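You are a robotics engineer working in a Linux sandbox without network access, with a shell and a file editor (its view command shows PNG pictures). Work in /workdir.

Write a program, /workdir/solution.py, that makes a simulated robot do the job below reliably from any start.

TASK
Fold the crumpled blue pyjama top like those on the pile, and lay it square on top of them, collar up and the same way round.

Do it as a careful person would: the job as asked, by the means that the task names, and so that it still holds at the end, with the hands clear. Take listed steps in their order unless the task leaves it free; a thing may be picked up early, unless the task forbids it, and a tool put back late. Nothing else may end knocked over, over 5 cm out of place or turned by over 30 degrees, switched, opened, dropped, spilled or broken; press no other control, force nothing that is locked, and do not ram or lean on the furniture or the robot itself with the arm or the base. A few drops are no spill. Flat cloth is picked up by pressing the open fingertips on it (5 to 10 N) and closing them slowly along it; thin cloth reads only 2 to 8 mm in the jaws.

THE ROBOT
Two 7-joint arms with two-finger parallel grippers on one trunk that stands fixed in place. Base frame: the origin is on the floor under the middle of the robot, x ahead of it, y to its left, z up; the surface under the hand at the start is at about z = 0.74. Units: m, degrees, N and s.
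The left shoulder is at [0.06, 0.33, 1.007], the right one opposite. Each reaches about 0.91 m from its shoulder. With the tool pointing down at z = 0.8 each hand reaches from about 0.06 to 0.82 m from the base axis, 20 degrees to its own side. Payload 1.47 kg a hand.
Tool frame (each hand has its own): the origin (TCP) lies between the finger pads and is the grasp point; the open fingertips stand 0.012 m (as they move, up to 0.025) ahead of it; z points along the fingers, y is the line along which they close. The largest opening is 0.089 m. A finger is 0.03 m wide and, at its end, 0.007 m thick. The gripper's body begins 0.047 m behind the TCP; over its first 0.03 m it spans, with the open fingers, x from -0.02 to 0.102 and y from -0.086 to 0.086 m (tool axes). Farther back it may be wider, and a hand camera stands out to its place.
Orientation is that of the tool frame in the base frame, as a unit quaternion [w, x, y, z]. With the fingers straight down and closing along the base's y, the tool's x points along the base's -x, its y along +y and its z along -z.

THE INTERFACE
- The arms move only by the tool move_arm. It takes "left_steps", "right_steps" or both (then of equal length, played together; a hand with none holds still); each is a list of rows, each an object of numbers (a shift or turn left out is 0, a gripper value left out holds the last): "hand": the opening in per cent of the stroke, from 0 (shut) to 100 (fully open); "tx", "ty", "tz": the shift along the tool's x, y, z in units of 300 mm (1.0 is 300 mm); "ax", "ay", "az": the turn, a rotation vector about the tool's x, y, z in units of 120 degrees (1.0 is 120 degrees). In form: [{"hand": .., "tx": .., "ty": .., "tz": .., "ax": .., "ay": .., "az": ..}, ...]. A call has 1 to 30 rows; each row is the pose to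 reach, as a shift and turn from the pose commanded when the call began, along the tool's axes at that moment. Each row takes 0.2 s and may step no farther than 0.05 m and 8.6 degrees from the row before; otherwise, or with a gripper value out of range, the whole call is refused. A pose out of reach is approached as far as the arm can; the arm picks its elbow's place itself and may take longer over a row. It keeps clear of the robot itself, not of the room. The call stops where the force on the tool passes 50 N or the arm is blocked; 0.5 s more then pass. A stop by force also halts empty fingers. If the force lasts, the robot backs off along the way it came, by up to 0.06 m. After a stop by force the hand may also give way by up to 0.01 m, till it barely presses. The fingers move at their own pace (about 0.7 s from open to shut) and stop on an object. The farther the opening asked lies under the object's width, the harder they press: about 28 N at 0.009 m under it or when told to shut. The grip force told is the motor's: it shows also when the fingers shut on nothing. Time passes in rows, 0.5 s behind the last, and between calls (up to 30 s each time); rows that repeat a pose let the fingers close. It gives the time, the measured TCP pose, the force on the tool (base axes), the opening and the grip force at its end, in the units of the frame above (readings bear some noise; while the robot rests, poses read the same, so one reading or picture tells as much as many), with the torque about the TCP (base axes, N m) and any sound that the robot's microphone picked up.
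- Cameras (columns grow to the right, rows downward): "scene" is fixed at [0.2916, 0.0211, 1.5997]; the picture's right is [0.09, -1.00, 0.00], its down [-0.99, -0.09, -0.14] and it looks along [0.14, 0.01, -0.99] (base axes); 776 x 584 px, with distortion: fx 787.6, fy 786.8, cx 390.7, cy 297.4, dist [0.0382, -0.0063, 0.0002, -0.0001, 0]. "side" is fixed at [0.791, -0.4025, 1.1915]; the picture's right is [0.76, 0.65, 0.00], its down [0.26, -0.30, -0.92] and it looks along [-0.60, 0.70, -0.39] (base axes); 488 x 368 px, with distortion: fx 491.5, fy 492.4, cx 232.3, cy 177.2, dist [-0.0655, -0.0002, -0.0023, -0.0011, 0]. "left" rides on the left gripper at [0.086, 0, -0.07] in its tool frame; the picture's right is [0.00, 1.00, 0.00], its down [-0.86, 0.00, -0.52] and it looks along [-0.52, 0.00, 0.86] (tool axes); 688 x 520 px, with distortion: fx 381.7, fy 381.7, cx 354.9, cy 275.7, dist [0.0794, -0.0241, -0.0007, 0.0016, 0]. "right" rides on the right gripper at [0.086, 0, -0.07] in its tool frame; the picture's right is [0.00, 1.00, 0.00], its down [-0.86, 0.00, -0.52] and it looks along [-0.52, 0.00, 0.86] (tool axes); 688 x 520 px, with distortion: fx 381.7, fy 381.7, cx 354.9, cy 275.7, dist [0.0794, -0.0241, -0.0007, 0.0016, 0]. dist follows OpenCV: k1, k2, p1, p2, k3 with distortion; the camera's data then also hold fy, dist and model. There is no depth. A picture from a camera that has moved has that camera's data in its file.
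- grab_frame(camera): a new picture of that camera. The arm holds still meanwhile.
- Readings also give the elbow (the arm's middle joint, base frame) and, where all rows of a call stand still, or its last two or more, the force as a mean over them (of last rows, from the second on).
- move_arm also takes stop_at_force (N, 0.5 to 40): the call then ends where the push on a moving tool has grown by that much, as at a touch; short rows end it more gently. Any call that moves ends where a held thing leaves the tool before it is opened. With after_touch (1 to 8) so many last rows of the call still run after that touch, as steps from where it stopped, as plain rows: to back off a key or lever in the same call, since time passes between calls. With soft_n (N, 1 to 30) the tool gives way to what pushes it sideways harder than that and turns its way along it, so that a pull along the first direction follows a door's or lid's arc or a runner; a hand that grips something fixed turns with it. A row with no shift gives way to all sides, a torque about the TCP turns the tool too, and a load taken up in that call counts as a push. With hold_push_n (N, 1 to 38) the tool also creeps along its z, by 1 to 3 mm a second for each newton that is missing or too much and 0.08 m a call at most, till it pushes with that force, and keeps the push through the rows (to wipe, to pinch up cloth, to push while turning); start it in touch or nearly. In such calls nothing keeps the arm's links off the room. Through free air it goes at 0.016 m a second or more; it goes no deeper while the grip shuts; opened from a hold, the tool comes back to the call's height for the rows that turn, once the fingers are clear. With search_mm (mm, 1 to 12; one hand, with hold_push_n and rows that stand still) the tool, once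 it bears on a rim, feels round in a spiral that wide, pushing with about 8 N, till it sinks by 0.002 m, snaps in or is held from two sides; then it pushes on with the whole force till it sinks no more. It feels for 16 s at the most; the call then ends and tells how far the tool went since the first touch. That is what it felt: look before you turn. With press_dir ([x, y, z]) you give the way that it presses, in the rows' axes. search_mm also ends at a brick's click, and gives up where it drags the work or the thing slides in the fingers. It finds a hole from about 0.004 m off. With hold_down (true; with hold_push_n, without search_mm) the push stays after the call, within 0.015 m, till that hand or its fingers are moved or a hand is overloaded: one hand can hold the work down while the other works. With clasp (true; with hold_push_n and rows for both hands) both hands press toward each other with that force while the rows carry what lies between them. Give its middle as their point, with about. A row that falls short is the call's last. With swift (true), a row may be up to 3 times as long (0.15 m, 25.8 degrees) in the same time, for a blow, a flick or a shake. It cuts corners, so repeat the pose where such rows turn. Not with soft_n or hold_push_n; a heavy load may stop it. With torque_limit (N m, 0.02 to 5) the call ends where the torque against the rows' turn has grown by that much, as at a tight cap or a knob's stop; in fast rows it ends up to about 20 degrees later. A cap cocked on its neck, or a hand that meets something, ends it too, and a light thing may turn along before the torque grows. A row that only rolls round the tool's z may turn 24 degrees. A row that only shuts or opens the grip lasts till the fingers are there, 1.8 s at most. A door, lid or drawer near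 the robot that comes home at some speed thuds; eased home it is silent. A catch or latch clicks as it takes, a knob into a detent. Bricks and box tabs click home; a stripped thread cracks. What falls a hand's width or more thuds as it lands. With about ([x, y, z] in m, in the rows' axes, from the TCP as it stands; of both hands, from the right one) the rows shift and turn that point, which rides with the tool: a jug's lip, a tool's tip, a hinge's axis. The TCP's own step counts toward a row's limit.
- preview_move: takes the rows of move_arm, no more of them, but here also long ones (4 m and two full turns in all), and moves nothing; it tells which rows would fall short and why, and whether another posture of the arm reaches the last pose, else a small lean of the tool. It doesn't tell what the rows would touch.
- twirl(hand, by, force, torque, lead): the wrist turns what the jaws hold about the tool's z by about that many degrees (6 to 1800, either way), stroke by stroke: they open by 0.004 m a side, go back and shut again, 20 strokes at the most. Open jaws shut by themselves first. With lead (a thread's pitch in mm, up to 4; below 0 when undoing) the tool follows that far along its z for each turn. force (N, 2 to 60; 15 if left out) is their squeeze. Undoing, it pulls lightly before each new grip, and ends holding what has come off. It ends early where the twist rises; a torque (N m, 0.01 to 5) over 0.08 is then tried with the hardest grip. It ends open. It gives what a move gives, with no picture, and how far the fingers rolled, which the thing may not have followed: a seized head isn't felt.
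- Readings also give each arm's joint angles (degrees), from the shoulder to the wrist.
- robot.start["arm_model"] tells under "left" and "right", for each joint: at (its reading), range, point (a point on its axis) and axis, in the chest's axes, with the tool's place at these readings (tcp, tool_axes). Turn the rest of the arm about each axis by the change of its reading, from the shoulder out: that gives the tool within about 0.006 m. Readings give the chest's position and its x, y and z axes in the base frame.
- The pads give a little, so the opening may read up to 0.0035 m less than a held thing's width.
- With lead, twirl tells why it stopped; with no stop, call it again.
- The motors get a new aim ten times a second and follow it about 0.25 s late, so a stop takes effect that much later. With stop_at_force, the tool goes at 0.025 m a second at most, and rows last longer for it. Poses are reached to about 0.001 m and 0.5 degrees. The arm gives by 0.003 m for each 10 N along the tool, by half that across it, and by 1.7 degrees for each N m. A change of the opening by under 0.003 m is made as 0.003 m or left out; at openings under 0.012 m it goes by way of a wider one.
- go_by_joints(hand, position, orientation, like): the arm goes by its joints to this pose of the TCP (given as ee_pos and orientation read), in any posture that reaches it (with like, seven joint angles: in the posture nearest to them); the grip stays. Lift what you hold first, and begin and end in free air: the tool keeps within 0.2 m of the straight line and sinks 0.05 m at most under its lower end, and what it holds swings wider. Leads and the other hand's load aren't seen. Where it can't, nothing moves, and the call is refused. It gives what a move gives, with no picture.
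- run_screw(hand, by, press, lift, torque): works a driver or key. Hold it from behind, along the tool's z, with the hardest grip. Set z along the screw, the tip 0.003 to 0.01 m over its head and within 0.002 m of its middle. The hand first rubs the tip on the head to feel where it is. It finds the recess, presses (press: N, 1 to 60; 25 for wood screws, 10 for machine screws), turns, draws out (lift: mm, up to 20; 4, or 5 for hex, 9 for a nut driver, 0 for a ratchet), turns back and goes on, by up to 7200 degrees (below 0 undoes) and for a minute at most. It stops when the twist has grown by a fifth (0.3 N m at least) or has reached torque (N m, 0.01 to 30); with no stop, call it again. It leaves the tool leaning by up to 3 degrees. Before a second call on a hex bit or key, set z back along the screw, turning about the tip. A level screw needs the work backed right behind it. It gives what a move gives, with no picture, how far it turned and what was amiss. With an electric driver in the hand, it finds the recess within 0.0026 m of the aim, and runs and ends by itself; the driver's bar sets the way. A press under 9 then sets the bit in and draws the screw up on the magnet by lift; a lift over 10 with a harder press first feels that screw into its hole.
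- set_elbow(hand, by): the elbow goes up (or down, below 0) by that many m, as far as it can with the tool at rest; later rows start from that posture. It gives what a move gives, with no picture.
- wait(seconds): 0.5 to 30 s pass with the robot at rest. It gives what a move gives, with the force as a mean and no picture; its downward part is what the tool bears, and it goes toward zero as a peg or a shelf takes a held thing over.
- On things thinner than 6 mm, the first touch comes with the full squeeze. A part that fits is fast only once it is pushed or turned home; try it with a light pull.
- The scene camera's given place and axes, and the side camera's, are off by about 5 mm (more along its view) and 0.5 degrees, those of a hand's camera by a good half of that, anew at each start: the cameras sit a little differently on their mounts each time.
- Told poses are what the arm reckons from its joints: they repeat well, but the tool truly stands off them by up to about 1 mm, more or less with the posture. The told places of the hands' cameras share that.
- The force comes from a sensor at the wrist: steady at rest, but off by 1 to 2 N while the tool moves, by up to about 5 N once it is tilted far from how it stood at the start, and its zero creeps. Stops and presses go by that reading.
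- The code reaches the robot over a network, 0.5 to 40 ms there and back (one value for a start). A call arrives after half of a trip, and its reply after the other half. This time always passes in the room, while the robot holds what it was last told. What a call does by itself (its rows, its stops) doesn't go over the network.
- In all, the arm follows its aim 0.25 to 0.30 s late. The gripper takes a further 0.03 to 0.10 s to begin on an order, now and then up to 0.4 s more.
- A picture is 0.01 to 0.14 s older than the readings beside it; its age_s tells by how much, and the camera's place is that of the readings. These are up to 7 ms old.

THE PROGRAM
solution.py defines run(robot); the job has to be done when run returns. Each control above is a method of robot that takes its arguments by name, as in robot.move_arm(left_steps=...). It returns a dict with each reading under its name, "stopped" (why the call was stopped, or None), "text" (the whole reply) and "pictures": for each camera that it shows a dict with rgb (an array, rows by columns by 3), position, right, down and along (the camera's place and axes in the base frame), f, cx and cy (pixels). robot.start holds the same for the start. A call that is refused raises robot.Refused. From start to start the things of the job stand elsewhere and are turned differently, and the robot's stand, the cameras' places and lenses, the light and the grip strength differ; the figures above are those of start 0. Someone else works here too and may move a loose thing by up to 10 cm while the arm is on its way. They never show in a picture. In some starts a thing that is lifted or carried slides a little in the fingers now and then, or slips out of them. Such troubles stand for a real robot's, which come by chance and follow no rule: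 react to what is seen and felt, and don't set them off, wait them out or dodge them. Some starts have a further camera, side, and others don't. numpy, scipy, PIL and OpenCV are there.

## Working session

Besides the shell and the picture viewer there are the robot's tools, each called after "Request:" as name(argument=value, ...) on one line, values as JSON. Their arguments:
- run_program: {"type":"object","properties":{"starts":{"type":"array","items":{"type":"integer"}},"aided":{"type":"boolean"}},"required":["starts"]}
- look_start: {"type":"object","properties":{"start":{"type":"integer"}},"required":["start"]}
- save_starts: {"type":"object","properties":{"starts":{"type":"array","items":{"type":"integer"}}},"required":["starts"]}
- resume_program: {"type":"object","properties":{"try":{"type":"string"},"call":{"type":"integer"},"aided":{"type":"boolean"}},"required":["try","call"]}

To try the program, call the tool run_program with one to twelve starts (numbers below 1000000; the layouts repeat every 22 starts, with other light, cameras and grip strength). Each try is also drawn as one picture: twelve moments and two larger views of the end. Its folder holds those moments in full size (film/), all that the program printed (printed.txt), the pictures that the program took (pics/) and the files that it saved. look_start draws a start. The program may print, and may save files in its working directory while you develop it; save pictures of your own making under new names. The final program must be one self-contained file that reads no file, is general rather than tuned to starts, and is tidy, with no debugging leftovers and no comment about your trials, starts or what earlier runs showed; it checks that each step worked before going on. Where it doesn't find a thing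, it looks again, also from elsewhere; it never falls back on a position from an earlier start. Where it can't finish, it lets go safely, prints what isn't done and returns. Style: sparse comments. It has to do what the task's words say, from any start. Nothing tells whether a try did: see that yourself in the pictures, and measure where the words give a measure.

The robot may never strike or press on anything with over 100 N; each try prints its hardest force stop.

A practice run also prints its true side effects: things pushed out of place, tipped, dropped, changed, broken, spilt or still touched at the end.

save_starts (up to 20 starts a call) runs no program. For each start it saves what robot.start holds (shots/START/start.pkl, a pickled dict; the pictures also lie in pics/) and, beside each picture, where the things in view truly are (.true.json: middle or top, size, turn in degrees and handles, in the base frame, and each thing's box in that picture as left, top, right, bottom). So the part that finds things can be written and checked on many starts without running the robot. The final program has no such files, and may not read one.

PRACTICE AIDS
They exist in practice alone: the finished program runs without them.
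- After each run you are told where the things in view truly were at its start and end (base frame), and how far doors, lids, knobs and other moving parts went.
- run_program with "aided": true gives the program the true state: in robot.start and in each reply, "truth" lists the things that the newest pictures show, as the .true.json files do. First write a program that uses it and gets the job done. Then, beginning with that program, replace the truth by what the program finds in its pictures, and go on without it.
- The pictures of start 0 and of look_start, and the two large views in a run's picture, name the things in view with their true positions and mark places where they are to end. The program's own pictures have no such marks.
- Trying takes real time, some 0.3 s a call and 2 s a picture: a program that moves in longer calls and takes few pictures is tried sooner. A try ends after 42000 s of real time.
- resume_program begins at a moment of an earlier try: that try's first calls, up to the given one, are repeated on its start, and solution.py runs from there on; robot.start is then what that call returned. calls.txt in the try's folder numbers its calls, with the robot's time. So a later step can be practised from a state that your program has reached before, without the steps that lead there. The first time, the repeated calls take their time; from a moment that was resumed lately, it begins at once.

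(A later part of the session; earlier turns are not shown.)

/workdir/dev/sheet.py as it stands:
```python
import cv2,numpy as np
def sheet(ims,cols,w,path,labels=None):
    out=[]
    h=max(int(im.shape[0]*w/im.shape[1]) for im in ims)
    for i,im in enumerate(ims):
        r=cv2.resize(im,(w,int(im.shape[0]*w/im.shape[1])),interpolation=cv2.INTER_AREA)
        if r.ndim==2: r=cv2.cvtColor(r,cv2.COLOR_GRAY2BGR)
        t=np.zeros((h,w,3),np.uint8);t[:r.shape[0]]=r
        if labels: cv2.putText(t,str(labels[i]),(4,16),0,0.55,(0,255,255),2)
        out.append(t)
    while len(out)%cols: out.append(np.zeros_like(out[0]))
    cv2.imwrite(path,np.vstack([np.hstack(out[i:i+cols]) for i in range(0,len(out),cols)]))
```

```bash
cd /workdir; cat src/c_sight.py; ls dev; cat dev/lg.sh; cat dev/stages.py | head -50
```

```text
# ---------------------------------------------------------------- pictures

CELL = 0.002
MAP_X, MAP_Y = np.arange(0.1, 1.15, CELL), np.arange(-1.1, 1.1, CELL)
HAND_CAMERA = np.array([0.086, 0.0, -0.07 - TIP])


def to_cells(points):
    """Base x, y -> column, row of the table map."""
    return (np.asarray(points)[..., ::-1] - [MAP_Y[0], MAP_X[0]]) / CELL


def from_cells(cells):
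    return (np.asarray(cells, float) * CELL + [MAP_Y[0], MAP_X[0]])[..., ::-1]


def sample(layer, points, order=1):
    cells = to_cells(points)
    return ndimage.map_coordinates(layer, [cells[..., 1], cells[..., 0]], order=order, mode='nearest')


def project(picture, points):
    offset = (points - picture['position']).astype(np.float32)
    depth = np.maximum(offset @ picture['along'].astype(np.float32), 1e-3)
    x, y = (offset @ picture[k].astype(np.float32) / depth for k in ('right', 'down'))
    k1, k2, p1, p2, k3 = map(float, picture.get('dist', np.zeros(5)))
    r2 = np.minimum(x * x + y * y, 2.0)
    gain = 1 + r2 * (k1 + r2 * (k2 + r2 * k3))
    u = picture['cx'] + picture['f'] * (x * gain + 2 * p1 * x * y + p2 * (r2 + 2 * x * x))
    v = picture['cy'] + picture.get('fy', picture['f']) * (y * gain + p1 * (r2 + 2 * y * y) + 2 * p2 * x * y)
    return u.astype(np.float32), v.astype(np.float32)


def unproject(picture, pixels, z):
    lens = np.array([[picture['f'], 0, picture['cx']], [0, picture.get('fy', picture['f']), picture['cy']], [0, 0, 1]])
    flat = cv2.undistortPoints(np.asarray(pixels, float).reshape(-1, 1, 2), lens,
                               np.asarray(picture.get('dist', np.zeros(5)), float))[:, 0]
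    rays = picture['along'] + flat[:, :1] * picture['right'] + flat[:, 1:] * picture['down']
    return (picture['position'] + rays * (z - picture['position'][2]) / rays[:, 2:])[:, :2]


def past_fingers(picture):
    """The pixels of a hand camera's picture that the open fingers leave free."""
    rows, columns = picture['rgb'].shape[:2]
    free = np.zeros((rows, columns), np.uint8)
    free[5:-3, 3:-3] = 1
    for side in (1, -1):
        edge = np.array([[0.32, 0.135], [0.255, 0.33], [0.34, 0.8], [1.2, 0.8], [0.52, 0.135]]) * [side, 1]
        cv2.fillPoly(free, [np.int32(edge * picture['f'] + [picture['cx'], picture['cy']])], 0)
    return free


def blueness(rgb):
    r, g, b = cv2.split(cv2.GaussianBlur(rgb.astype(np.float32), (0, 0), 0.8))
    return np.clip(0.5 + (b - 0.8 * r - 0.2 * g - 3) / (b + r + 14) * 4 - 0.1, 0, 1)


def greenness(rgb):
    r, g, b = cv2.split(cv2.GaussianBlur(rgb.astype(np.float32), (0, 0), 0.8))
    return np.clip(0.5 + (g - np.maximum(r, b) - 2) / (g + 14) * 6, 0, 1)


def print_warmth(rgb):
    """How warm the colour is where blue cloth lies round it."""
    cloth = cv2.morphologyEx(np.uint8(blueness(rgb) > 0.5), cv2.MORPH_CLOSE, np.ones((15, 15), np.uint8))
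    cloth = cv2.erode(np.uint8(ndimage.binary_fill_holes(cloth)), np.ones((5, 5), np.uint8))
    r, g, b = cv2.split(cv2.GaussianBlur(rgb.astype(np.float32), (0, 0), 0.8))
    return np.where(cloth, (np.minimum(r, 1.2 * g) - b) / (b + r + 14), np.float32(-0.3))


def plain(rgb):
    """One where the picture shows a warm, even surface."""
    soft = np.log(cv2.GaussianBlur(rgb.astype(np.float32), (0, 0), 1.5) + 12)
    slope = np.hypot(cv2.Sobel(soft, -1, 1, 0), cv2.Sobel(soft, -1, 0, 1)).max(2) / 8
    return ((slope < 0.011) & (soft[..., 0] > soft[..., 2])).astype(np.float32)


class Map:
    """Hand camera pictures laid on a level plane."""

    def __init__(self, pictures, z):
        self.pictures = pictures
        plane = np.stack([*np.meshgrid(MAP_X, MAP_Y, indexing='ij'), np.full((len(MAP_X), len(MAP_Y)), z)], -1)
        self.lookups, self.weights = [], []
        for picture in pictures:
            lookup = project(picture, plane)
            steep = (picture['position'][2] - z) / length(plane - picture['position'])
            self.lookups.append(lookup)
            self.weights.append(cv2.remap(past_fingers(picture), *lookup, cv2.INTER_NEAREST) * steep ** 12)
        self.seen = sum(self.weights) > 0

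    def layers(self, measure):
        return [cv2.remap(measure(p['rgb']), *lookup, cv2.INTER_LINEAR)
                for p, lookup in zip(self.pictures, self.lookups)]

    def layer(self, measure):
        return sum(w * part for w, part in zip(self.weights, self.layers(measure))) / (sum(self.weights) + 1e-12)


def grown(mask, by):
    """The mask widened by so many metres, or shrunk if below zero."""
    size = 2 * round(abs(by) / CELL) + 1
    disc = cv2.getStructuringElement(cv2.MORPH_ELLIPSE, (size, size))
    return (cv2.dilate if by > 0 else cv2.erode)(mask.astype(np.uint8), disc) > 0


def largest(mask):
    labels, count = ndimage.label(mask)
    return labels == 1 + np.argmax(np.bincount(labels.ravel())[1:]) if count else mask


def solid(mask):
    return ndimage.binary_fill_holes(largest(grown(grown(grown(mask, -0.002), 0.006), -0.004)))


def resample(loop, spacing):
    loop = np.vstack([loop, loop[:1]])
    run = np.r_[0, np.cumsum(length(np.diff(loop, axis=0)))]
    marks = np.arange(0, run[-1], spacing)
    return np.c_[np.interp(marks, run, loop[:, 0]), np.interp(marks, run, loop[:, 1])]


def signed_distance(mask):
    mask = mask.astype(np.uint8)
    outside, inside = (cv2.distanceTransform(m, cv2.DIST_L2, 5) for m in (1 - mask, mask))
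    return np.where(mask, 0.5 - inside, outside - 0.5) * CELL


class Blob:
    """A silhouette on the map; cloth that hangs over the table's brink is not part of it."""

    def __init__(self, mask, brink):
        self.mask, self.brink = mask, brink
        self.motif = None
        self.area = mask.sum() * CELL ** 2
        self.centre = from_cells(np.argwhere(mask).mean(0)[::-1])
        self.distance = signed_distance(mask)
        contour = max(cv2.findContours(mask.astype(np.uint8), cv2.RETR_EXTERNAL, cv2.CHAIN_APPROX_NONE)[0], key=len)
        smooth = ndimage.gaussian_filter1d(from_cells(contour[:, 0]), 1.0, axis=0, mode='wrap')
        self.outline = resample(smooth, 0.003)

    def with_motif(self, warm):
        """The silhouette with the light print of the top's front in it, if that shows."""
        inside = self.distance < -0.005
        light = warm > np.median(warm[inside]) + 0.13
        if (light & inside).sum() * CELL ** 2 < 6e-5:
            return self
        notch = grown(grown(self.mask, 0.04), -0.04) & grown(light & inside, 0.045)
        whole = Blob(self.mask | notch, self.brink)
        whole.motif = from_cells(np.median(np.argwhere(light & (whole.distance < -0.005)), 0)[::-1])
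        return whole

    def tips(self, arm=9):
        """Convex corners of the outline as (point, inward direction, angle), sharpest first."""
        before, after = (unit(np.roll(self.outline, k, 0) - self.outline) for k in (arm, -arm))
        inward = unit(before + after)
        angle = np.degrees(np.arccos(np.clip((before * after).sum(1), -1, 1)))
        angle[sample(self.distance, self.outline + 0.008 * inward) > 0] = 180
        sharpest = (angle == ndimage.minimum_filter1d(angle, 13, mode='wrap')) & (angle < 145)
        return sorted(((self.outline[i], inward[i], angle[i]) for i in np.flatnonzero(sharpest)), key=lambda t: t[2])

    def ends(self):
        """The two points of the outline that lie farthest apart."""
        apart = length(self.outline[:, None] - self.outline)
        return self.outline[list(np.unravel_index(np.argmax(apart), apart.shape))]

    def inward(self, point, reach=0.05):
        cloth = from_cells(np.argwhere(self.mask)[:, ::-1])
        return unit(cloth[length(cloth - point) < reach].mean(0) - point)

    def corner(self, guess, inward, within):
        """The outermost point of the outline near a guess."""
        away = length(self.outline - guess)
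        near = away < max(within, away.min() + 0.015)
        return self.outline[near][np.argmin((self.outline[near] - guess) @ inward + 0.25 * away[near])]

    def edge(self, origin, outward, span):
        """The straight line along the outline's side beyond a stretch through the origin: middle and normal."""
        along = across(outward)
        marks = np.linspace(-span / 2, span / 2, 25)
        rays = origin + marks[:, None, None] * along + np.arange(0, 0.35, 0.001)[:, None] * outward
        inside = sample(self.distance, rays) < 0
        reach = (inside * np.arange(inside.shape[1])).max(1) * 0.001
        slope, middle = stats.theilslopes(reach, marks, method='joint')[:2]
        return origin + middle * outward, unit(outward - slope * along)


class Box:
    """The rectangle of a folded top; its axis points to the collar."""

    def __init__(self, blob, axis):
        self.blob, self.centre = blob, blob.centre
        for _ in range(2):
            (left, left_way), (right, right_way) = (blob.edge(self.centre, s * across(axis), 0.12) for s in (1, -1))
            axis = unit(across(right_way - left_way))
            self.centre = (left + right) / 2
        self.axis, self.width = axis, (left - right) @ across(axis)
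        along = (blob.outline - self.centre) @ axis
        foot = (blob.edge(self.centre, -axis, 0.12)[0] - self.centre) @ axis
        self.length = along.max() - foot
        self.centre = self.centre + axis * (along.max() + foot) / 2
        self.fill = blob.area / (self.width * self.length)
        self.spill = (abs(self.own(blob.outline)) - [self.length / 2, self.width / 2]).max()

    def own(self, points):
        return turned(points - self.centre, -heading(self.axis))

    def place(self, along, aside=0.0):
        return self.centre + along * self.axis + aside * across(self.axis)

    def moved(self, centre, axis):
        box = copy.copy(self)
        box.centre, box.axis = centre, axis
        return box

    def corners(self):
        return np.array([self.place(a * self.length, b * self.width) for a in (0.5, -0.5) for b in (0.5, -0.5)])


def collar_way(blob):
    """The way to a folded top's collar: the end of its long axis that has the emptier corners."""
    corners = cv2.boxPoints(cv2.minAreaRect(blob.outline.astype(np.float32)))
    axis = unit(max(np.diff(corners[:3], axis=0), key=length))
    empty = sample(blob.distance, corners) * np.sign((corners - blob.centre) @ axis)
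    return axis * np.sign(empty.sum())

ab.py
base.py
brief.py
crop.py
data.py
debug.py
e1.py
e2.py
ed.py
elbows.py
ids.py
ids0.py
kin.py
lg.sh
looks.py
maps.py
mock.py
ms.py
plansim.py
prim.py
r1.py
r2.py
r3.py
rs.py
runmock.py
sheet.py
show.py
stages.py
t_crease.py
t_feas.py
t_fit.py
t_fit2.py
t_half.py
t_lay.py
t_motif.py
t_place.py
t_seg.py
t_stack.py
tools.py
tr.py
v1.py
x1.py
x2.py
x3.py
#!/bin/bash
grep -v '^   #\|PICS\|FOUND\|truth\|^FIT\|   hold\|out of reach: row\|SURVEY' /workdir/runs/$1/log.txt | cut -c1-${2:-230}
"""stages.py OUT run[,run]: enlarged maps at every BOX of the blue top"""
import sys,glob,re,cv2,numpy as np
sys.path.insert(0,'/workdir/dev')
from sheet import sheet
ims,labs=[],[]
most=int(sys.argv[3]) if len(sys.argv)>3 else 5
for r in sys.argv[2].split(','):
    d='/workdir/runs/'+r; fs=sorted(glob.glob(d+'/m*_*.png'),key=lambda f:int(re.findall(r'/m(\d+)_',f)[0])); n=0; row=[]; last=None
    for line in open(d+'/log.txt'):
        if line.startswith(('FOUND','SURVEY','ACT')): last=(fs[n],line); n+=1
        if line.startswith('FLAT'): row.append((last[0],'flat'))
        if line.startswith('BOX') and 'blue' in last[0]: row.append((last[0],' '.join(re.findall(r'[wl] 0(\.\d+)',line))))
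    skip=int(sys.argv[4]) if len(sys.argv)>4 else 0
    row=row[skip:skip+most]
    for f,t in row:
        im=cv2.imread(f); m=(im[...,0].astype(int)-im[...,2]>15)&(im[...,0].astype(int)-im[...,1]>8); m=cv2.erode(np.uint8(m),np.ones((7,7)))>0
        c=np.median(np.argwhere(m),0).astype(int); h=140 if t=='flat' or float(t.split()[1])>0.3 else 85
        im=cv2.copyMakeBorder(im,h,h,h,h,0)[c[0]:c[0]+2*h,c[1]:c[1]+2*h]
        ims.append(cv2.resize(im,(320,320),interpolation=cv2.INTER_CUBIC)); labs.append(r.split('t')[-1]+' '+f.split('/')[-1][:3]+' '+t)
    for _ in range(most-len(row)): ims.append(np.zeros((320,320,3),np.uint8)); labs.append('')
sheet(ims,most,300,sys.argv[1],labs)
```

```bash
cd /workdir; for s in 4 16; do echo "== $s"; grep -E "^(ACT|FLAT|STRIP|BUNDLE|BOX|SET DOWN|READY|DONE|END)" runs/015_start$s/log.txt | cut -c1-190; done
```

```text
== 4
BOX centre [0.547, -0.318] axis 1.4 w 0.175 l 0.213 fill 0.97 spill 0.004
ACT cost 0.2 strip L(0.594,-0.011 26 0,0) -> L(0.434,-0.179 26 15,26)  on -120 keys 4 r143
ACT cost 21.8 ends L(0.577,0.189 -30 0,-0) R(0.417,-0.183 -32 0,0) -> L(0.734,0.250 -6 -6,-1) R(0.734,-0.210 -8 -5,2)  on -0 keys 4 r577
ACT cost 0.1 strip L(0.543,-0.000 -80 0,0) -> L(0.434,-0.179 -80 8,13)  on -120 keys 4 r1074
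ACT cost 21.7 ends L(0.615,0.233 -8 0,-0) R(0.437,-0.181 -10 0,0) -> L(0.734,0.250 15 -6,-1) R(0.734,-0.210 13 -5,2)  on -0 keys 4 r1399
ACT cost 74.1 cuff1+cuff-1 L(0.712,0.236 -30 0,-0) R(0.492,-0.135 -25 0,0) -> L(0.412,0.241 0 9,1) R(0.410,-0.160 6 13,-3)  on 180 keys 4 r1761
ACT cost 42.1 hem1+hem-1 L(0.705,0.183 -74 0,-0) R(0.716,-0.100 91 -0,0) -> L(0.381,0.235 -77 9,0) R(0.376,-0.031 88 19,-1)  on 180 keys 4 r2232
READY foldable True rough 0.0 corners [0.005, 0.024, 0.007, 0.013] neck 0.005 hem 0.0
FLAT at call 133
ACT cost 2.3 fold L(0.641,0.323 3 0,0) R(0.384,0.250 3 20,1) -> L(0.650,0.121 3 0,0) R(0.389,0.153 3 20,1)  on -87 keys 6 r2687
ACT cost 0.4  L(0.379,-0.035 -2 0,0) R(0.671,-0.083 -2 0,0) -> L(0.382,0.066 -2 -4,-27) R(0.676,0.098 -2 6,9)  on 88 keys 6 r2952
BOX centre [0.561, 0.112] axis 2.9 w 0.192 l 0.421 fill 0.96 spill 0.009
STRIP at call 163
ACT cost 2.1  L(0.360,0.180 93 1,-15) R(0.367,0.034 93 -1,15) -> L(0.722,0.198 93 -8,-17) R(0.730,0.052 93 8,17)  on 3 keys 6 r3210
BOX centre [0.676, 0.113] axis -0.9 w 0.201 l 0.232 fill 0.86 spill 0.005
BUNDLE at call 181
BOX centre [0.547, -0.318] axis 1.3 w 0.175 l 0.214 fill 0.96 spill 0.003
ACT cost 13.7  L(0.567,0.193 89 12,-20) R(0.564,0.036 89 24,5) -> L(0.568,-0.059 0 -20,-6) R(0.410,-0.059 0 4,15) top L(0.562,0.226 0 -23,-13) R(0.416,0.226 0 6,13) wrench 5 on -90 keys 5 r3
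BOX centre [0.488, 0.036] axis 93.9 w 0.229 l 0.240 fill 0.86 spill 0.012
SET DOWN <run_path>.Trouble: the top does not lie neatly on the pile
ACT cost 0.2 strip L(0.408,0.130 11 0,0) -> L(0.434,-0.179 11 15,26)  on -120 keys 4 r3910
SET DOWN <run_path>.Trouble: the cloth is not in the fingers
ACT cost 25.2 ends L(0.405,0.126 26 0,0) R(0.572,-0.074 45 0,0) -> L(0.779,0.230 -14 4,-1) R(0.779,-0.190 5 6,1)  on -0 keys 4 r4046
ACT cost 0.0 strip L(0.487,-0.107 -83 0,0) -> L(0.434,-0.179 -83 8,13)  on -120 keys 4 r4392
ACT cost 21.8 ends L(0.706,0.143 -49 0,-0) R(0.438,-0.184 -17 0,0) -> L(0.734,0.250 -10 -6,-1) R(0.734,-0.210 22 -5,2)  on -0 keys 4 r4732
ACT cost 38.2 hem1+cuff1 L(0.649,0.237 32 0,0) R(0.546,-0.049 63 0,0) -> L(0.804,0.178 47 12,-2) R(0.781,-0.115 78 10,3)  on 3 keys 4 r5115
ACT cost 22.3 ends L(0.791,0.184 -43 7,-7) R(0.552,-0.145 -42 0,0) -> L(0.734,0.250 -7 -6,-2) R(0.734,-0.210 -6 -5,2)  on -0 keys 4 r5595
ACT cost 37.4 hem-1+cuff-1 L(0.452,-0.088 -34 0,0) R(0.745,-0.224 -18 0,0) -> L(0.777,0.185 -105 5,-2) R(0.747,-0.125 -89 2,2)  on 3 keys 4 r6064
READY foldable True rough 1.8 corners [0.009, 0.002, 0.03, 0.0] neck 0.002 hem 0.016
FLAT at call 330
ACT cost 0.9 fold L(0.372,0.070 -79 0,0) R(0.479,-0.148 -64 0,0) -> L(0.589,0.113 -79 -32,-8) R(0.572,-0.124 -64 -32,-6)  on 11 keys 6 r6535
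ACT cost 1.5  L(0.795,0.173 -67 8,-18) R(0.759,-0.141 83 1,10) -> L(0.582,0.139 -67 13,-16) R(0.663,-0.149 83 19,12)  on -172 keys 6 r6792
BOX centre [0.598, 0.037] axis 100.3 w 0.176 l 0.423 fill 0.97 spill 0.013
STRIP at call 359
ACT cost 9.3  L(0.566,-0.171 -5 30,-2) R(0.685,-0.149 -35 -12,9) -> L(0.517,0.122 -5 31,18) R(0.645,0.136 -35 -6,24)  on 100 keys 7 r7087
SET DOWN <run_path>.Trouble: the arms are in each other's way
BOX centre [0.597, 0.036] axis 100.6 w 0.174 l 0.422 fill 0.97 spill 0.012
ACT cost 9.8  L(0.566,-0.171 -49 16,-19) R(0.683,-0.149 -4 -10,1) -> L(0.512,0.173 -49 22,14) R(0.621,0.201 -4 -13,44)  on 101 keys 6 r7107
BOX centre [0.575, 0.149] axis 99.5 w 0.188 l 0.215 fill 0.92 spill 0.002
BUNDLE at call 379
BOX centre [0.547, -0.319] axis 1.6 w 0.175 l 0.214 fill 0.96 spill 0.003
ACT cost 3.9  L(0.663,0.061 10 -10,-2) R(0.521,0.037 -5 7,23) -> L(0.448,-0.250 89 33,-13) R(0.452,-0.393 77 17,15) top L(0.693,-0.251 89 43,-20) R(0.697,-0.378 77 1,15) wrench 10 on -178 ke
SET DOWN <run_path>.GiveUp: time
END 649.6 {'name': 'blue pyjama top', 'centre': [0.575, 0.134, 0.754], 'corners': [[0.683, 0.067, 0.75], [0.658, 0.241, 0.751], [0.484, 0.224, 0.77], [0.504, 0.037, 0.77]], 'top_z': 0.789, '
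== 16
BOX centre [0.599, -0.363] axis 1.9 w 0.175 l 0.208 fill 0.96 spill 0.004
ACT cost 0.3 strip L(0.662,-0.048 30 4,3) -> L(0.518,-0.216 30 9,5)  on -110 keys 4 r123
ACT cost 27.2 ends L(0.594,0.160 -11 0,-0) R(0.497,-0.223 -34 0,0) -> L(0.737,0.230 3 -5,-2) R(0.737,-0.230 -20 -5,2)  on -0 keys 4 r584
ACT cost 0.1 strip L(0.538,-0.024 -78 0,0) -> L(0.518,-0.216 -78 5,1)  on -110 keys 4 r1117
ACT cost 27.2 ends L(0.645,0.208 5 0,0) R(0.530,-0.214 -5 0,0) -> L(0.737,0.230 21 -5,-2) R(0.737,-0.230 10 -5,2)  on -0 keys 4 r1462
ACT cost 50.5 hem-1+cuff-1 L(0.529,-0.129 -27 4,-2) R(0.710,-0.224 32 0,0) -> L(0.830,0.170 -115 17,-9) R(0.705,-0.089 -56 -5,4)  on -17 keys 4 r1825
ACT cost 86.9 cuff1+cuff-1 L(0.829,0.162 -45 18,-18) R(0.419,0.210 58 8,13) -> L(0.751,0.211 51 3,16) R(0.741,-0.177 153 -3,8)  on -0 keys 4 r2276
ACT cost 58.6 hem1+hem-1 L(0.435,0.151 -72 0,0) R(0.460,-0.120 93 0,0) -> L(0.838,0.136 -99 21,-11) R(0.741,-0.100 66 3,5)  on -20 keys 4 r2715
READY foldable True rough 1.5 corners [0.001, 0.039, 0.019, 0.005] neck 0.008 hem 0.011
FLAT at call 147
ACT cost 0.4 fold L(0.447,-0.081 -20 5,-2) R(0.726,-0.114 -20 0,0) -> L(0.519,0.118 -20 -9,-39) R(0.759,-0.023 -20 9,12)  on 70 keys 6 r3148
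ACT cost 0.0  L(0.634,0.288 -23 0,-0) -> L(0.557,0.109 -23 16,37)  on -113 keys 6 r3352
ACT cost 1.4  L(0.836,0.099 -23 23,-10) -> L(0.798,0.010 -23 38,16)  on -113 keys 6 r3539
BOX centre [0.627, 0.074] axis 158.4 w 0.200 l 0.433 fill 0.95 spill 0.002
STRIP at call 195
ACT cost 11.0  L(0.842,0.063 -37 24,-18) R(0.787,-0.076 53 12,16) -> L(0.499,0.192 -37 -3,-13) R(0.442,0.066 53 4,21)  on 158 keys 6 r3708
BOX centre [0.506, 0.124] axis 156.7 w 0.198 l 0.188 fill 0.90 spill 0.015
BUNDLE at call 211
BOX centre [0.599, -0.363] axis 1.6 w 0.174 l 0.207 fill 0.96 spill 0.004
ACT cost 3.9  L(0.617,0.160 67 -28,-4) R(0.556,0.018 67 -16,23) -> L(0.513,-0.288 91 30,-14) R(0.518,-0.442 92 23,16) top L(0.702,-0.288 91 53,-26) R(0.706,-0.433 92 3,15) wrench 17 on -178 
BOX centre [0.596, -0.358] axis 12.1 w 0.216 l 0.222 fill 0.86 spill 0.020
SET DOWN <run_path>.Trouble: the folded top is out of reach
ACT cost 0.4 strip R(0.685,-0.294 96 -0,0) -> R(0.419,0.176 96 19,-23)  on 130 keys 4 r4573
ACT cost 27.2 ends L(0.432,0.206 10 0,0) R(0.678,-0.145 58 0,0) -> L(0.737,0.230 -25 -5,-2) R(0.737,-0.230 23 -5,2)  on -0 keys 4 r4967
ACT cost 0.2 strip L(0.681,0.181 38 0,0) -> L(0.518,-0.216 38 5,1)  on -110 keys 4 r5315
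ACT cost 27.2 ends L(0.620,0.150 -17 0,-0) R(0.521,-0.213 -30 0,0) -> L(0.737,0.230 -2 -5,-2) R(0.737,-0.230 -14 -5,2)  on -0 keys 4 r5634
ACT cost 40.4 hem1+cuff1 L(0.509,0.144 61 0,0) R(0.562,-0.172 92 0,0) -> L(0.835,0.183 27 18,-5) R(0.705,-0.099 58 -5,4)  on -17 keys 4 r5974
ACT cost 41.1 hem-1+cuff-1 L(0.420,0.219 63 0,0) R(0.463,-0.089 94 0,0) -> L(0.799,0.212 34 9,-2) R(0.692,-0.069 65 -5,5)  on -17 keys 4 r6334
READY foldable True rough 10.9 corners [0.002, 0.061, 0.009, -0.002] neck 0.004 hem 0.001
FLAT at call 347
ACT cost 0.7 fold L(0.420,0.263 -84 0,0) R(0.447,-0.026 81 0,0) -> L(0.642,0.231 -84 -23,4) R(0.543,-0.042 81 -35,6)  on -9 keys 6 r6694
ACT cost 1.6  L(0.806,0.230 47 14,15) R(0.720,-0.089 77 0,0) -> L(0.710,0.259 47 25,12) R(0.626,-0.068 77 28,-7)  on 167 keys 6 r6966
BOX centre [0.623, 0.126] axis 78.8 w 0.177 l 0.427 fill 0.98 spill 0.023
STRIP at call 379
ACT cost 5.1  L(0.526,-0.060 4 25,2) R(0.646,-0.083 -11 -15,3) -> L(0.570,0.183 4 10,-42) R(0.695,0.166 -11 4,39)  on 79 keys 7 r7222
BOX centre [0.635, 0.134] axis 79.2 w 0.203 l 0.209 fill 0.89 spill 0.006
BUNDLE at call 395
BOX centre [0.599, -0.364] axis 1.9 w 0.174 l 0.206 fill 0.97 spill 0.004
ACT cost 7.4  L(0.695,0.022 -11 0,0) R(0.538,0.052 -41 14,16) -> L(0.503,-0.283 91 31,1) R(0.508,-0.442 62 22,15) top L(0.702,-0.278 91 62,-18) R(0.706,-0.413 62 4,13) wrench 19 on -175 keys
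SET DOWN <run_path>.GiveUp: time
END 656.8 {'name': 'blue pyjama top', 'centre': [0.63, 0.121, 0.754], 'corners': [[0.706, 0.217, 0.746], [0.546, 0.224, 0.75], [0.528, 0.037, 0.761], [0.706, 0.026, 0.751]], 'top_z': 0.782, 
```

```bash
cd /workdir; python dev/stages.py view/a.png 015_start2,015_start4,015_start15,015_start16,015_start20,015_start21 5; python dev/stages.py view/b.png 011_start0,011_start1,011_start3,011_start12,011_start4 5
```

```text
(no output)
```

View /workdir/view/a.png

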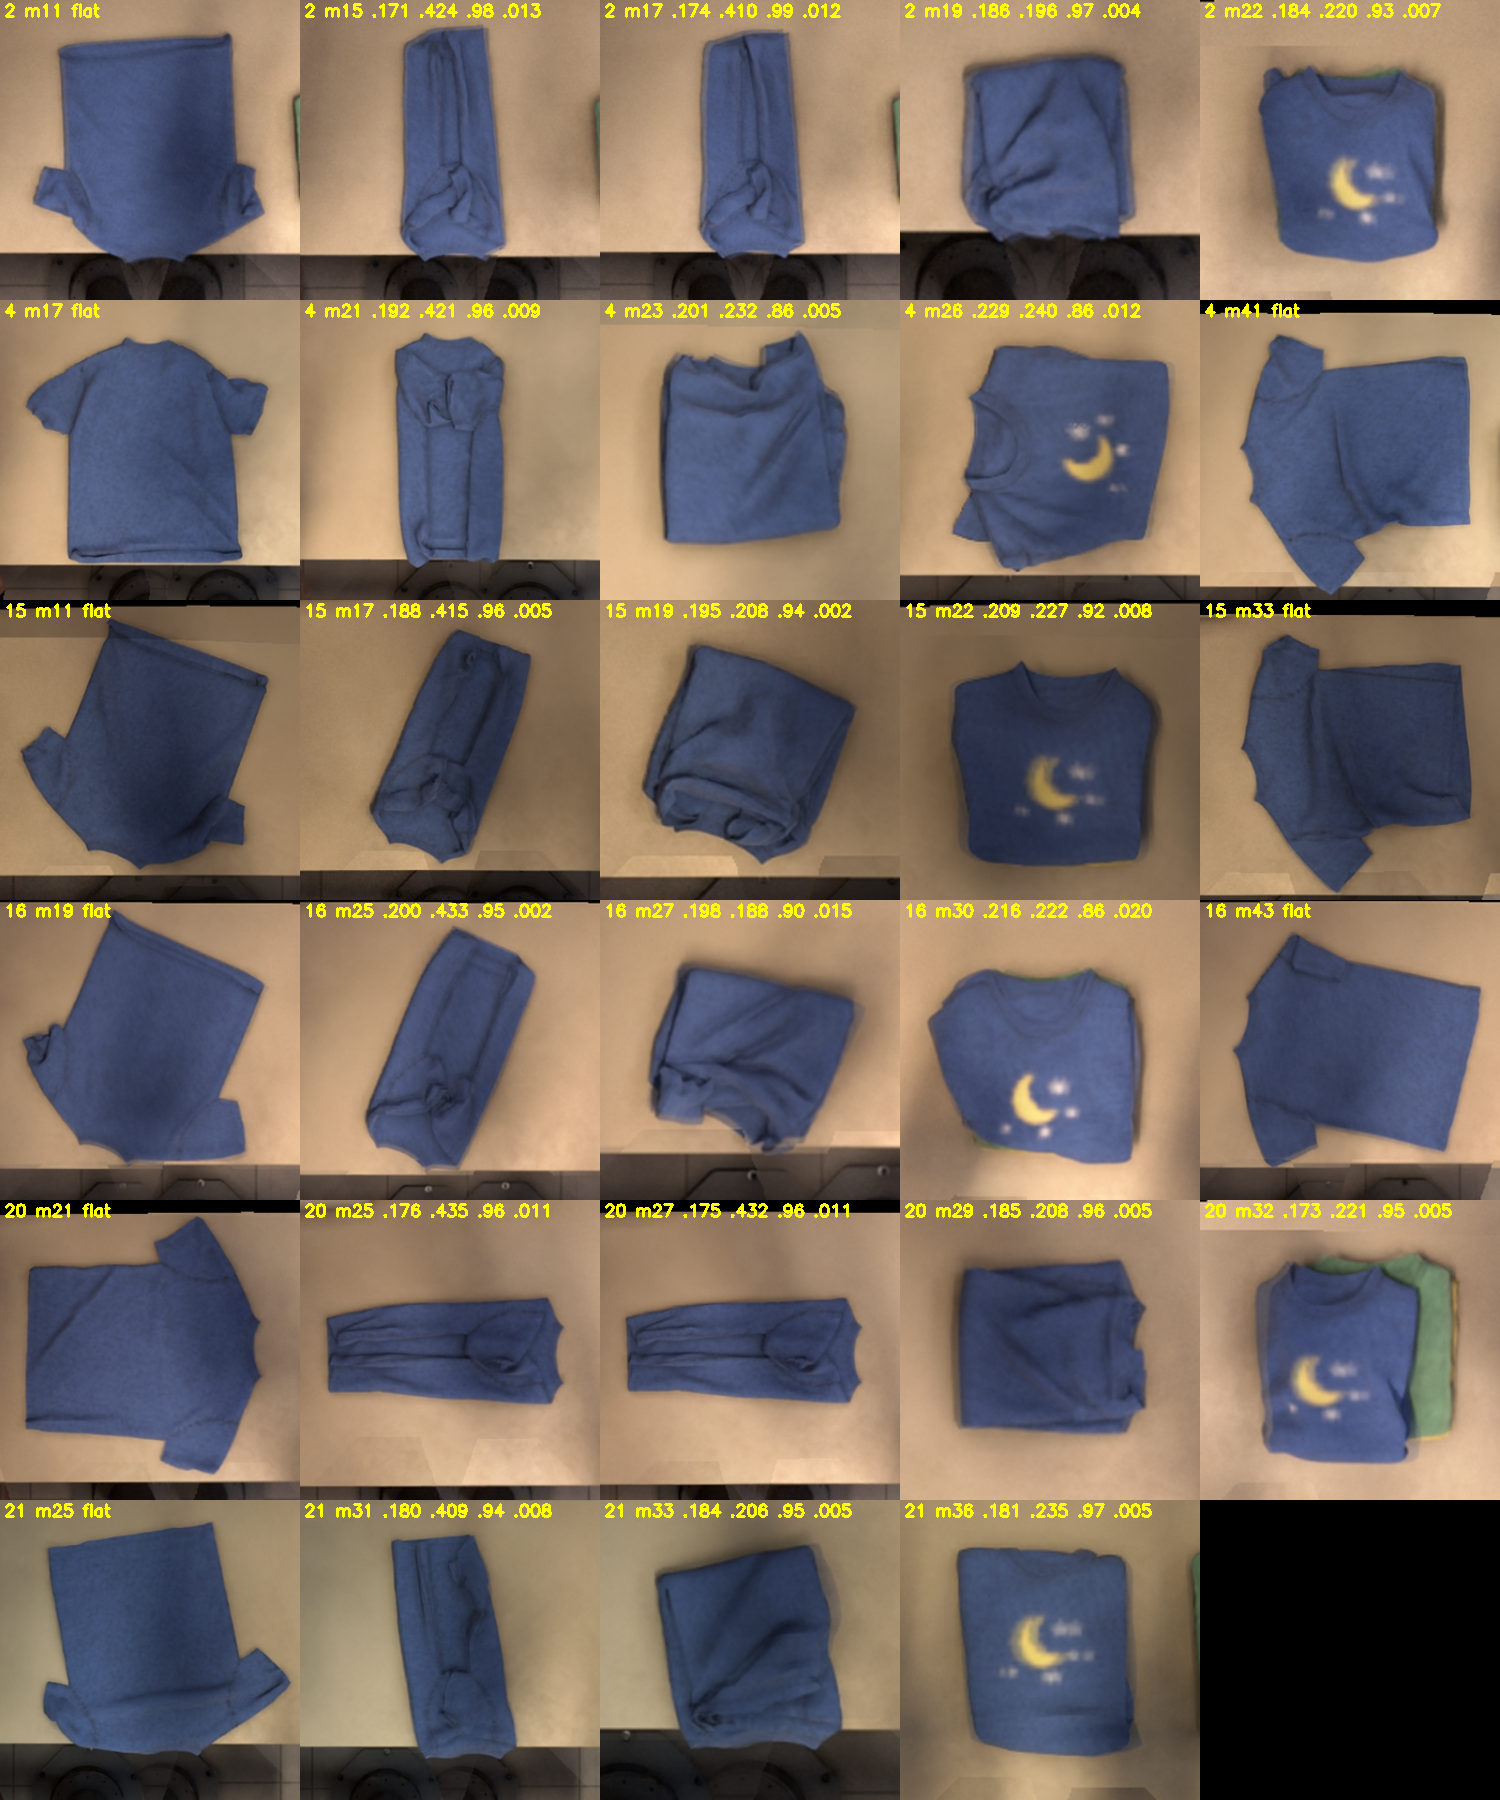

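View /workdir/view/b.png

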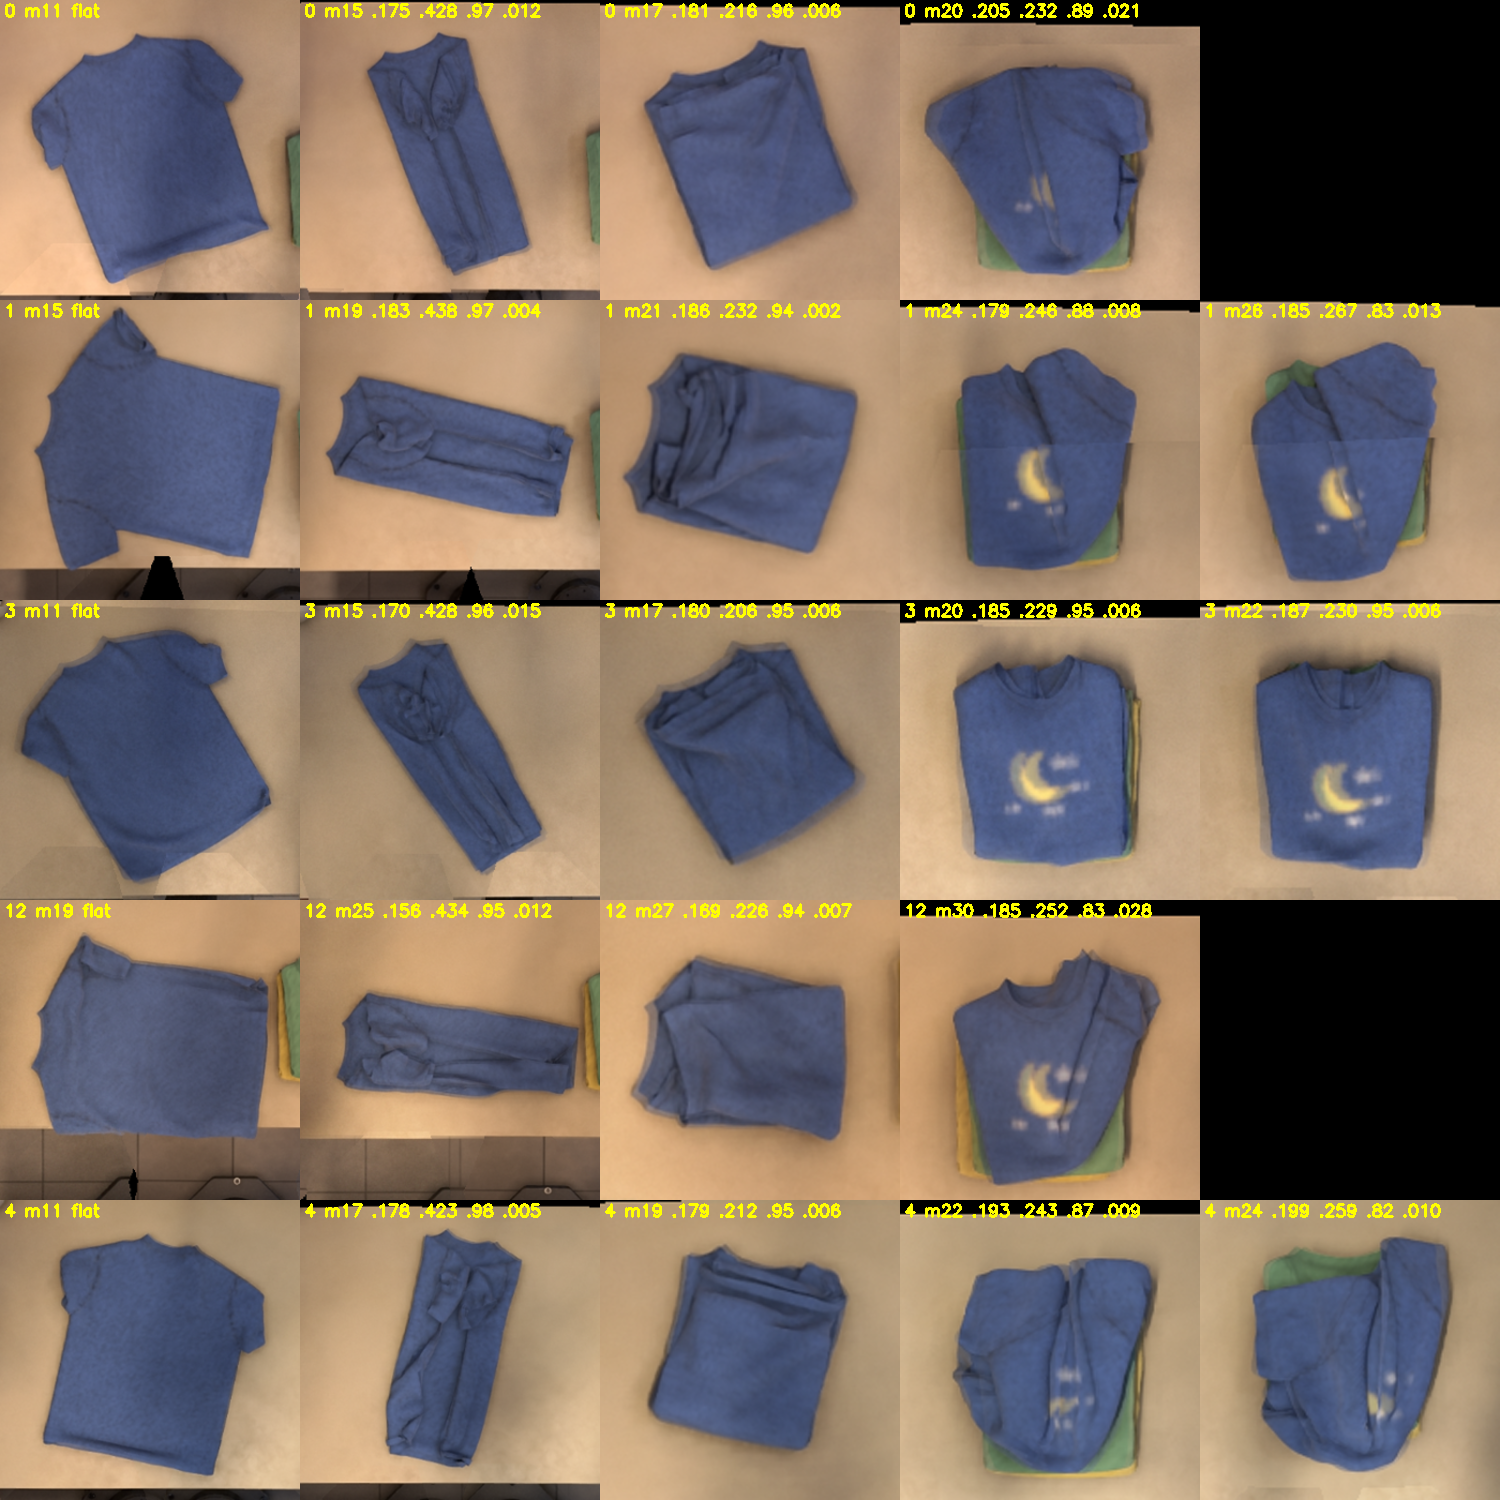

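```bash
cd /workdir; cat dev/t_crease.py; ls runs | tr '\n' ' '; grep -n "^FIT\|^ACT\|^FOUND\|^FLAT\|^STRIP" runs/015_start4/log.txt | sed -n '20,40p' | cut -c1-200
```

```text
import sys,re,glob
sys.path.insert(0,'/tmp')
from lib import *
for d in sorted(glob.glob('/workdir/runs/'+sys.argv[1])):
    lines=open(d+'/log.txt').read().split('\n')
    n=0; fit=None; flat=False
    print(d)
    for l in lines:
        if l.startswith(('FOUND','ACT','SURVEY')): n+=1
        if l.startswith('FIT') and not flat:
            m=re.search(r'centre \[(.*?)\] turn (\S+)',l); fit=(np.array(eval(m[1])),float(m[2]))
        if l.startswith('FLAT'): flat=True
        if l.startswith('STRIP'): flat=False
        if flat and l.startswith('ACT'): print('  ',l[:260])
        if flat and l.startswith('FOUND blue'):
            mask=np.load(f'{d}/m{n:02d}.npz')['mask']; b=Blob(mask,0)
            out=[]
            for s in (1,-1):
                row=[]
                for y in (-0.19,-0.15,-0.1,-0.05,0,0.05,0.1,0.15,0.18):
                    xs=np.arange(0,0.3,0.0005); p=fit[0]+turned(np.c_[s*xs,np.full(len(xs),y)],fit[1])
                    ins=sample(b.distance,p)<0
                    row.append(int(round(xs[ins].max()*1000)) if ins.any() else 0)
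                out.append(row)
            print('     +',out[0],' -',out[1],' w',list(map(int,np.sum(out,0))))
003_start0 004_start0 004_start10 004_start13 004_start15 004_start17 004_start18 004_start19 004_start2 004_start3 004_start4 004_start6 004_start8 005_start0 005_start10 005_start13 005_start2 005_start3 005_start8 006_start0 006_start13 006_start16 006_start17 006_start21 006_start8 007_start0 007_start11 007_start13 007_start17 007_start21 007_start8 008_start22 008_start23 008_start29 008_start30 008_start31 008_start36 009_start22 010_start29 011_start0 011_start1 011_start12 011_start3 011_start4 011_start9 012_start0 013_start0 014_start0 015_start15 015_start16 015_start2 015_start20 015_start21 015_start4 102:FOUND blue top pics 2 z 0.745 area 0.0936 centre [0.624, -0.003] long [0.511]
104:FIT n143 motif True err 1.78 worst 0.211 centre [0.693, -0.013] turn 60.5 crease 0 offset 1.000
105:FIT n143 motif True err 0.09 worst 0.008 centre [0.778, -0.005] turn 309.4 crease 55 offset -0.041
110:ACT cost 74.1 cuff1+cuff-1 L(0.712,0.236 -30 0,-0) R(0.492,-0.135 -25 0,0) -> L(0.412,0.241 0 9,1) R(0.410,-0.160 6 13,-3)  on 180 keys 4 r1761
125:FOUND blue top pics 2 z 0.745 area 0.1117 centre [0.558, 0.032] long [0.511]
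127:FIT n152 motif True err 1.16 worst 0.104 centre [0.518, 0.036] turn 91.2 crease 0 offset 1.000
128:FIT n152 motif True err 0.16 worst 0.017 centre [0.517, 0.036] turn 91.2 crease 86 offset 0.112
133:ACT cost 42.1 hem1+hem-1 L(0.705,0.183 -74 0,-0) R(0.716,-0.100 91 -0,0) -> L(0.381,0.235 -77 9,0) R(0.376,-0.031 88 19,-1)  on 180 keys 4 r2232
148:FOUND blue top pics 2 z 0.745 area 0.1322 centre [0.558, 0.114] long [0.491]
150:FIT n150 motif False err 0.37 worst 0.022 centre [0.548, 0.113] turn 270.9 crease 0 offset 1.000
156:FLAT at call 133
158:ACT cost 2.3 fold L(0.641,0.323 3 0,0) R(0.384,0.250 3 20,1) -> L(0.650,0.121 3 0,0) R(0.389,0.153 3 20,1)  on -87 keys 6 r2687
169:FOUND blue top pics 2 z 0.747 area 0.1046 centre [0.555, 0.078] long [0.459]
171:FIT n90 motif False err 0.03 worst 0.005 centre [0.549, 0.113] turn 270.3 crease 0 offset 1.000
172:ACT cost 0.4  L(0.379,-0.035 -2 0,0) R(0.671,-0.083 -2 0,0) -> L(0.382,0.066 -2 -4,-27) R(0.676,0.098 -2 6,9)  on 88 keys 6 r2952
186:FOUND blue top pics 2 z 0.747 area 0.0774 centre [0.555, 0.112] long [0.439]
188:FIT n70 motif False err 0.02 worst 0.004 centre [0.549, 0.114] turn 270.7 crease 0 offset 1.000
190:STRIP at call 163
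192:ACT cost 2.1  L(0.360,0.180 93 1,-15) R(0.367,0.034 93 -1,15) -> L(0.722,0.198 93 -8,-17) R(0.730,0.052 93 8,17)  on 3 keys 6 r3210
210:FOUND blue top pics 2 z 0.753 area 0.0401 centre [0.663, 0.115] long [0.274]
218:FOUND pile pics 2 z 0.780 area 0.0360 centre [0.545, -0.318] long [0.251]
```

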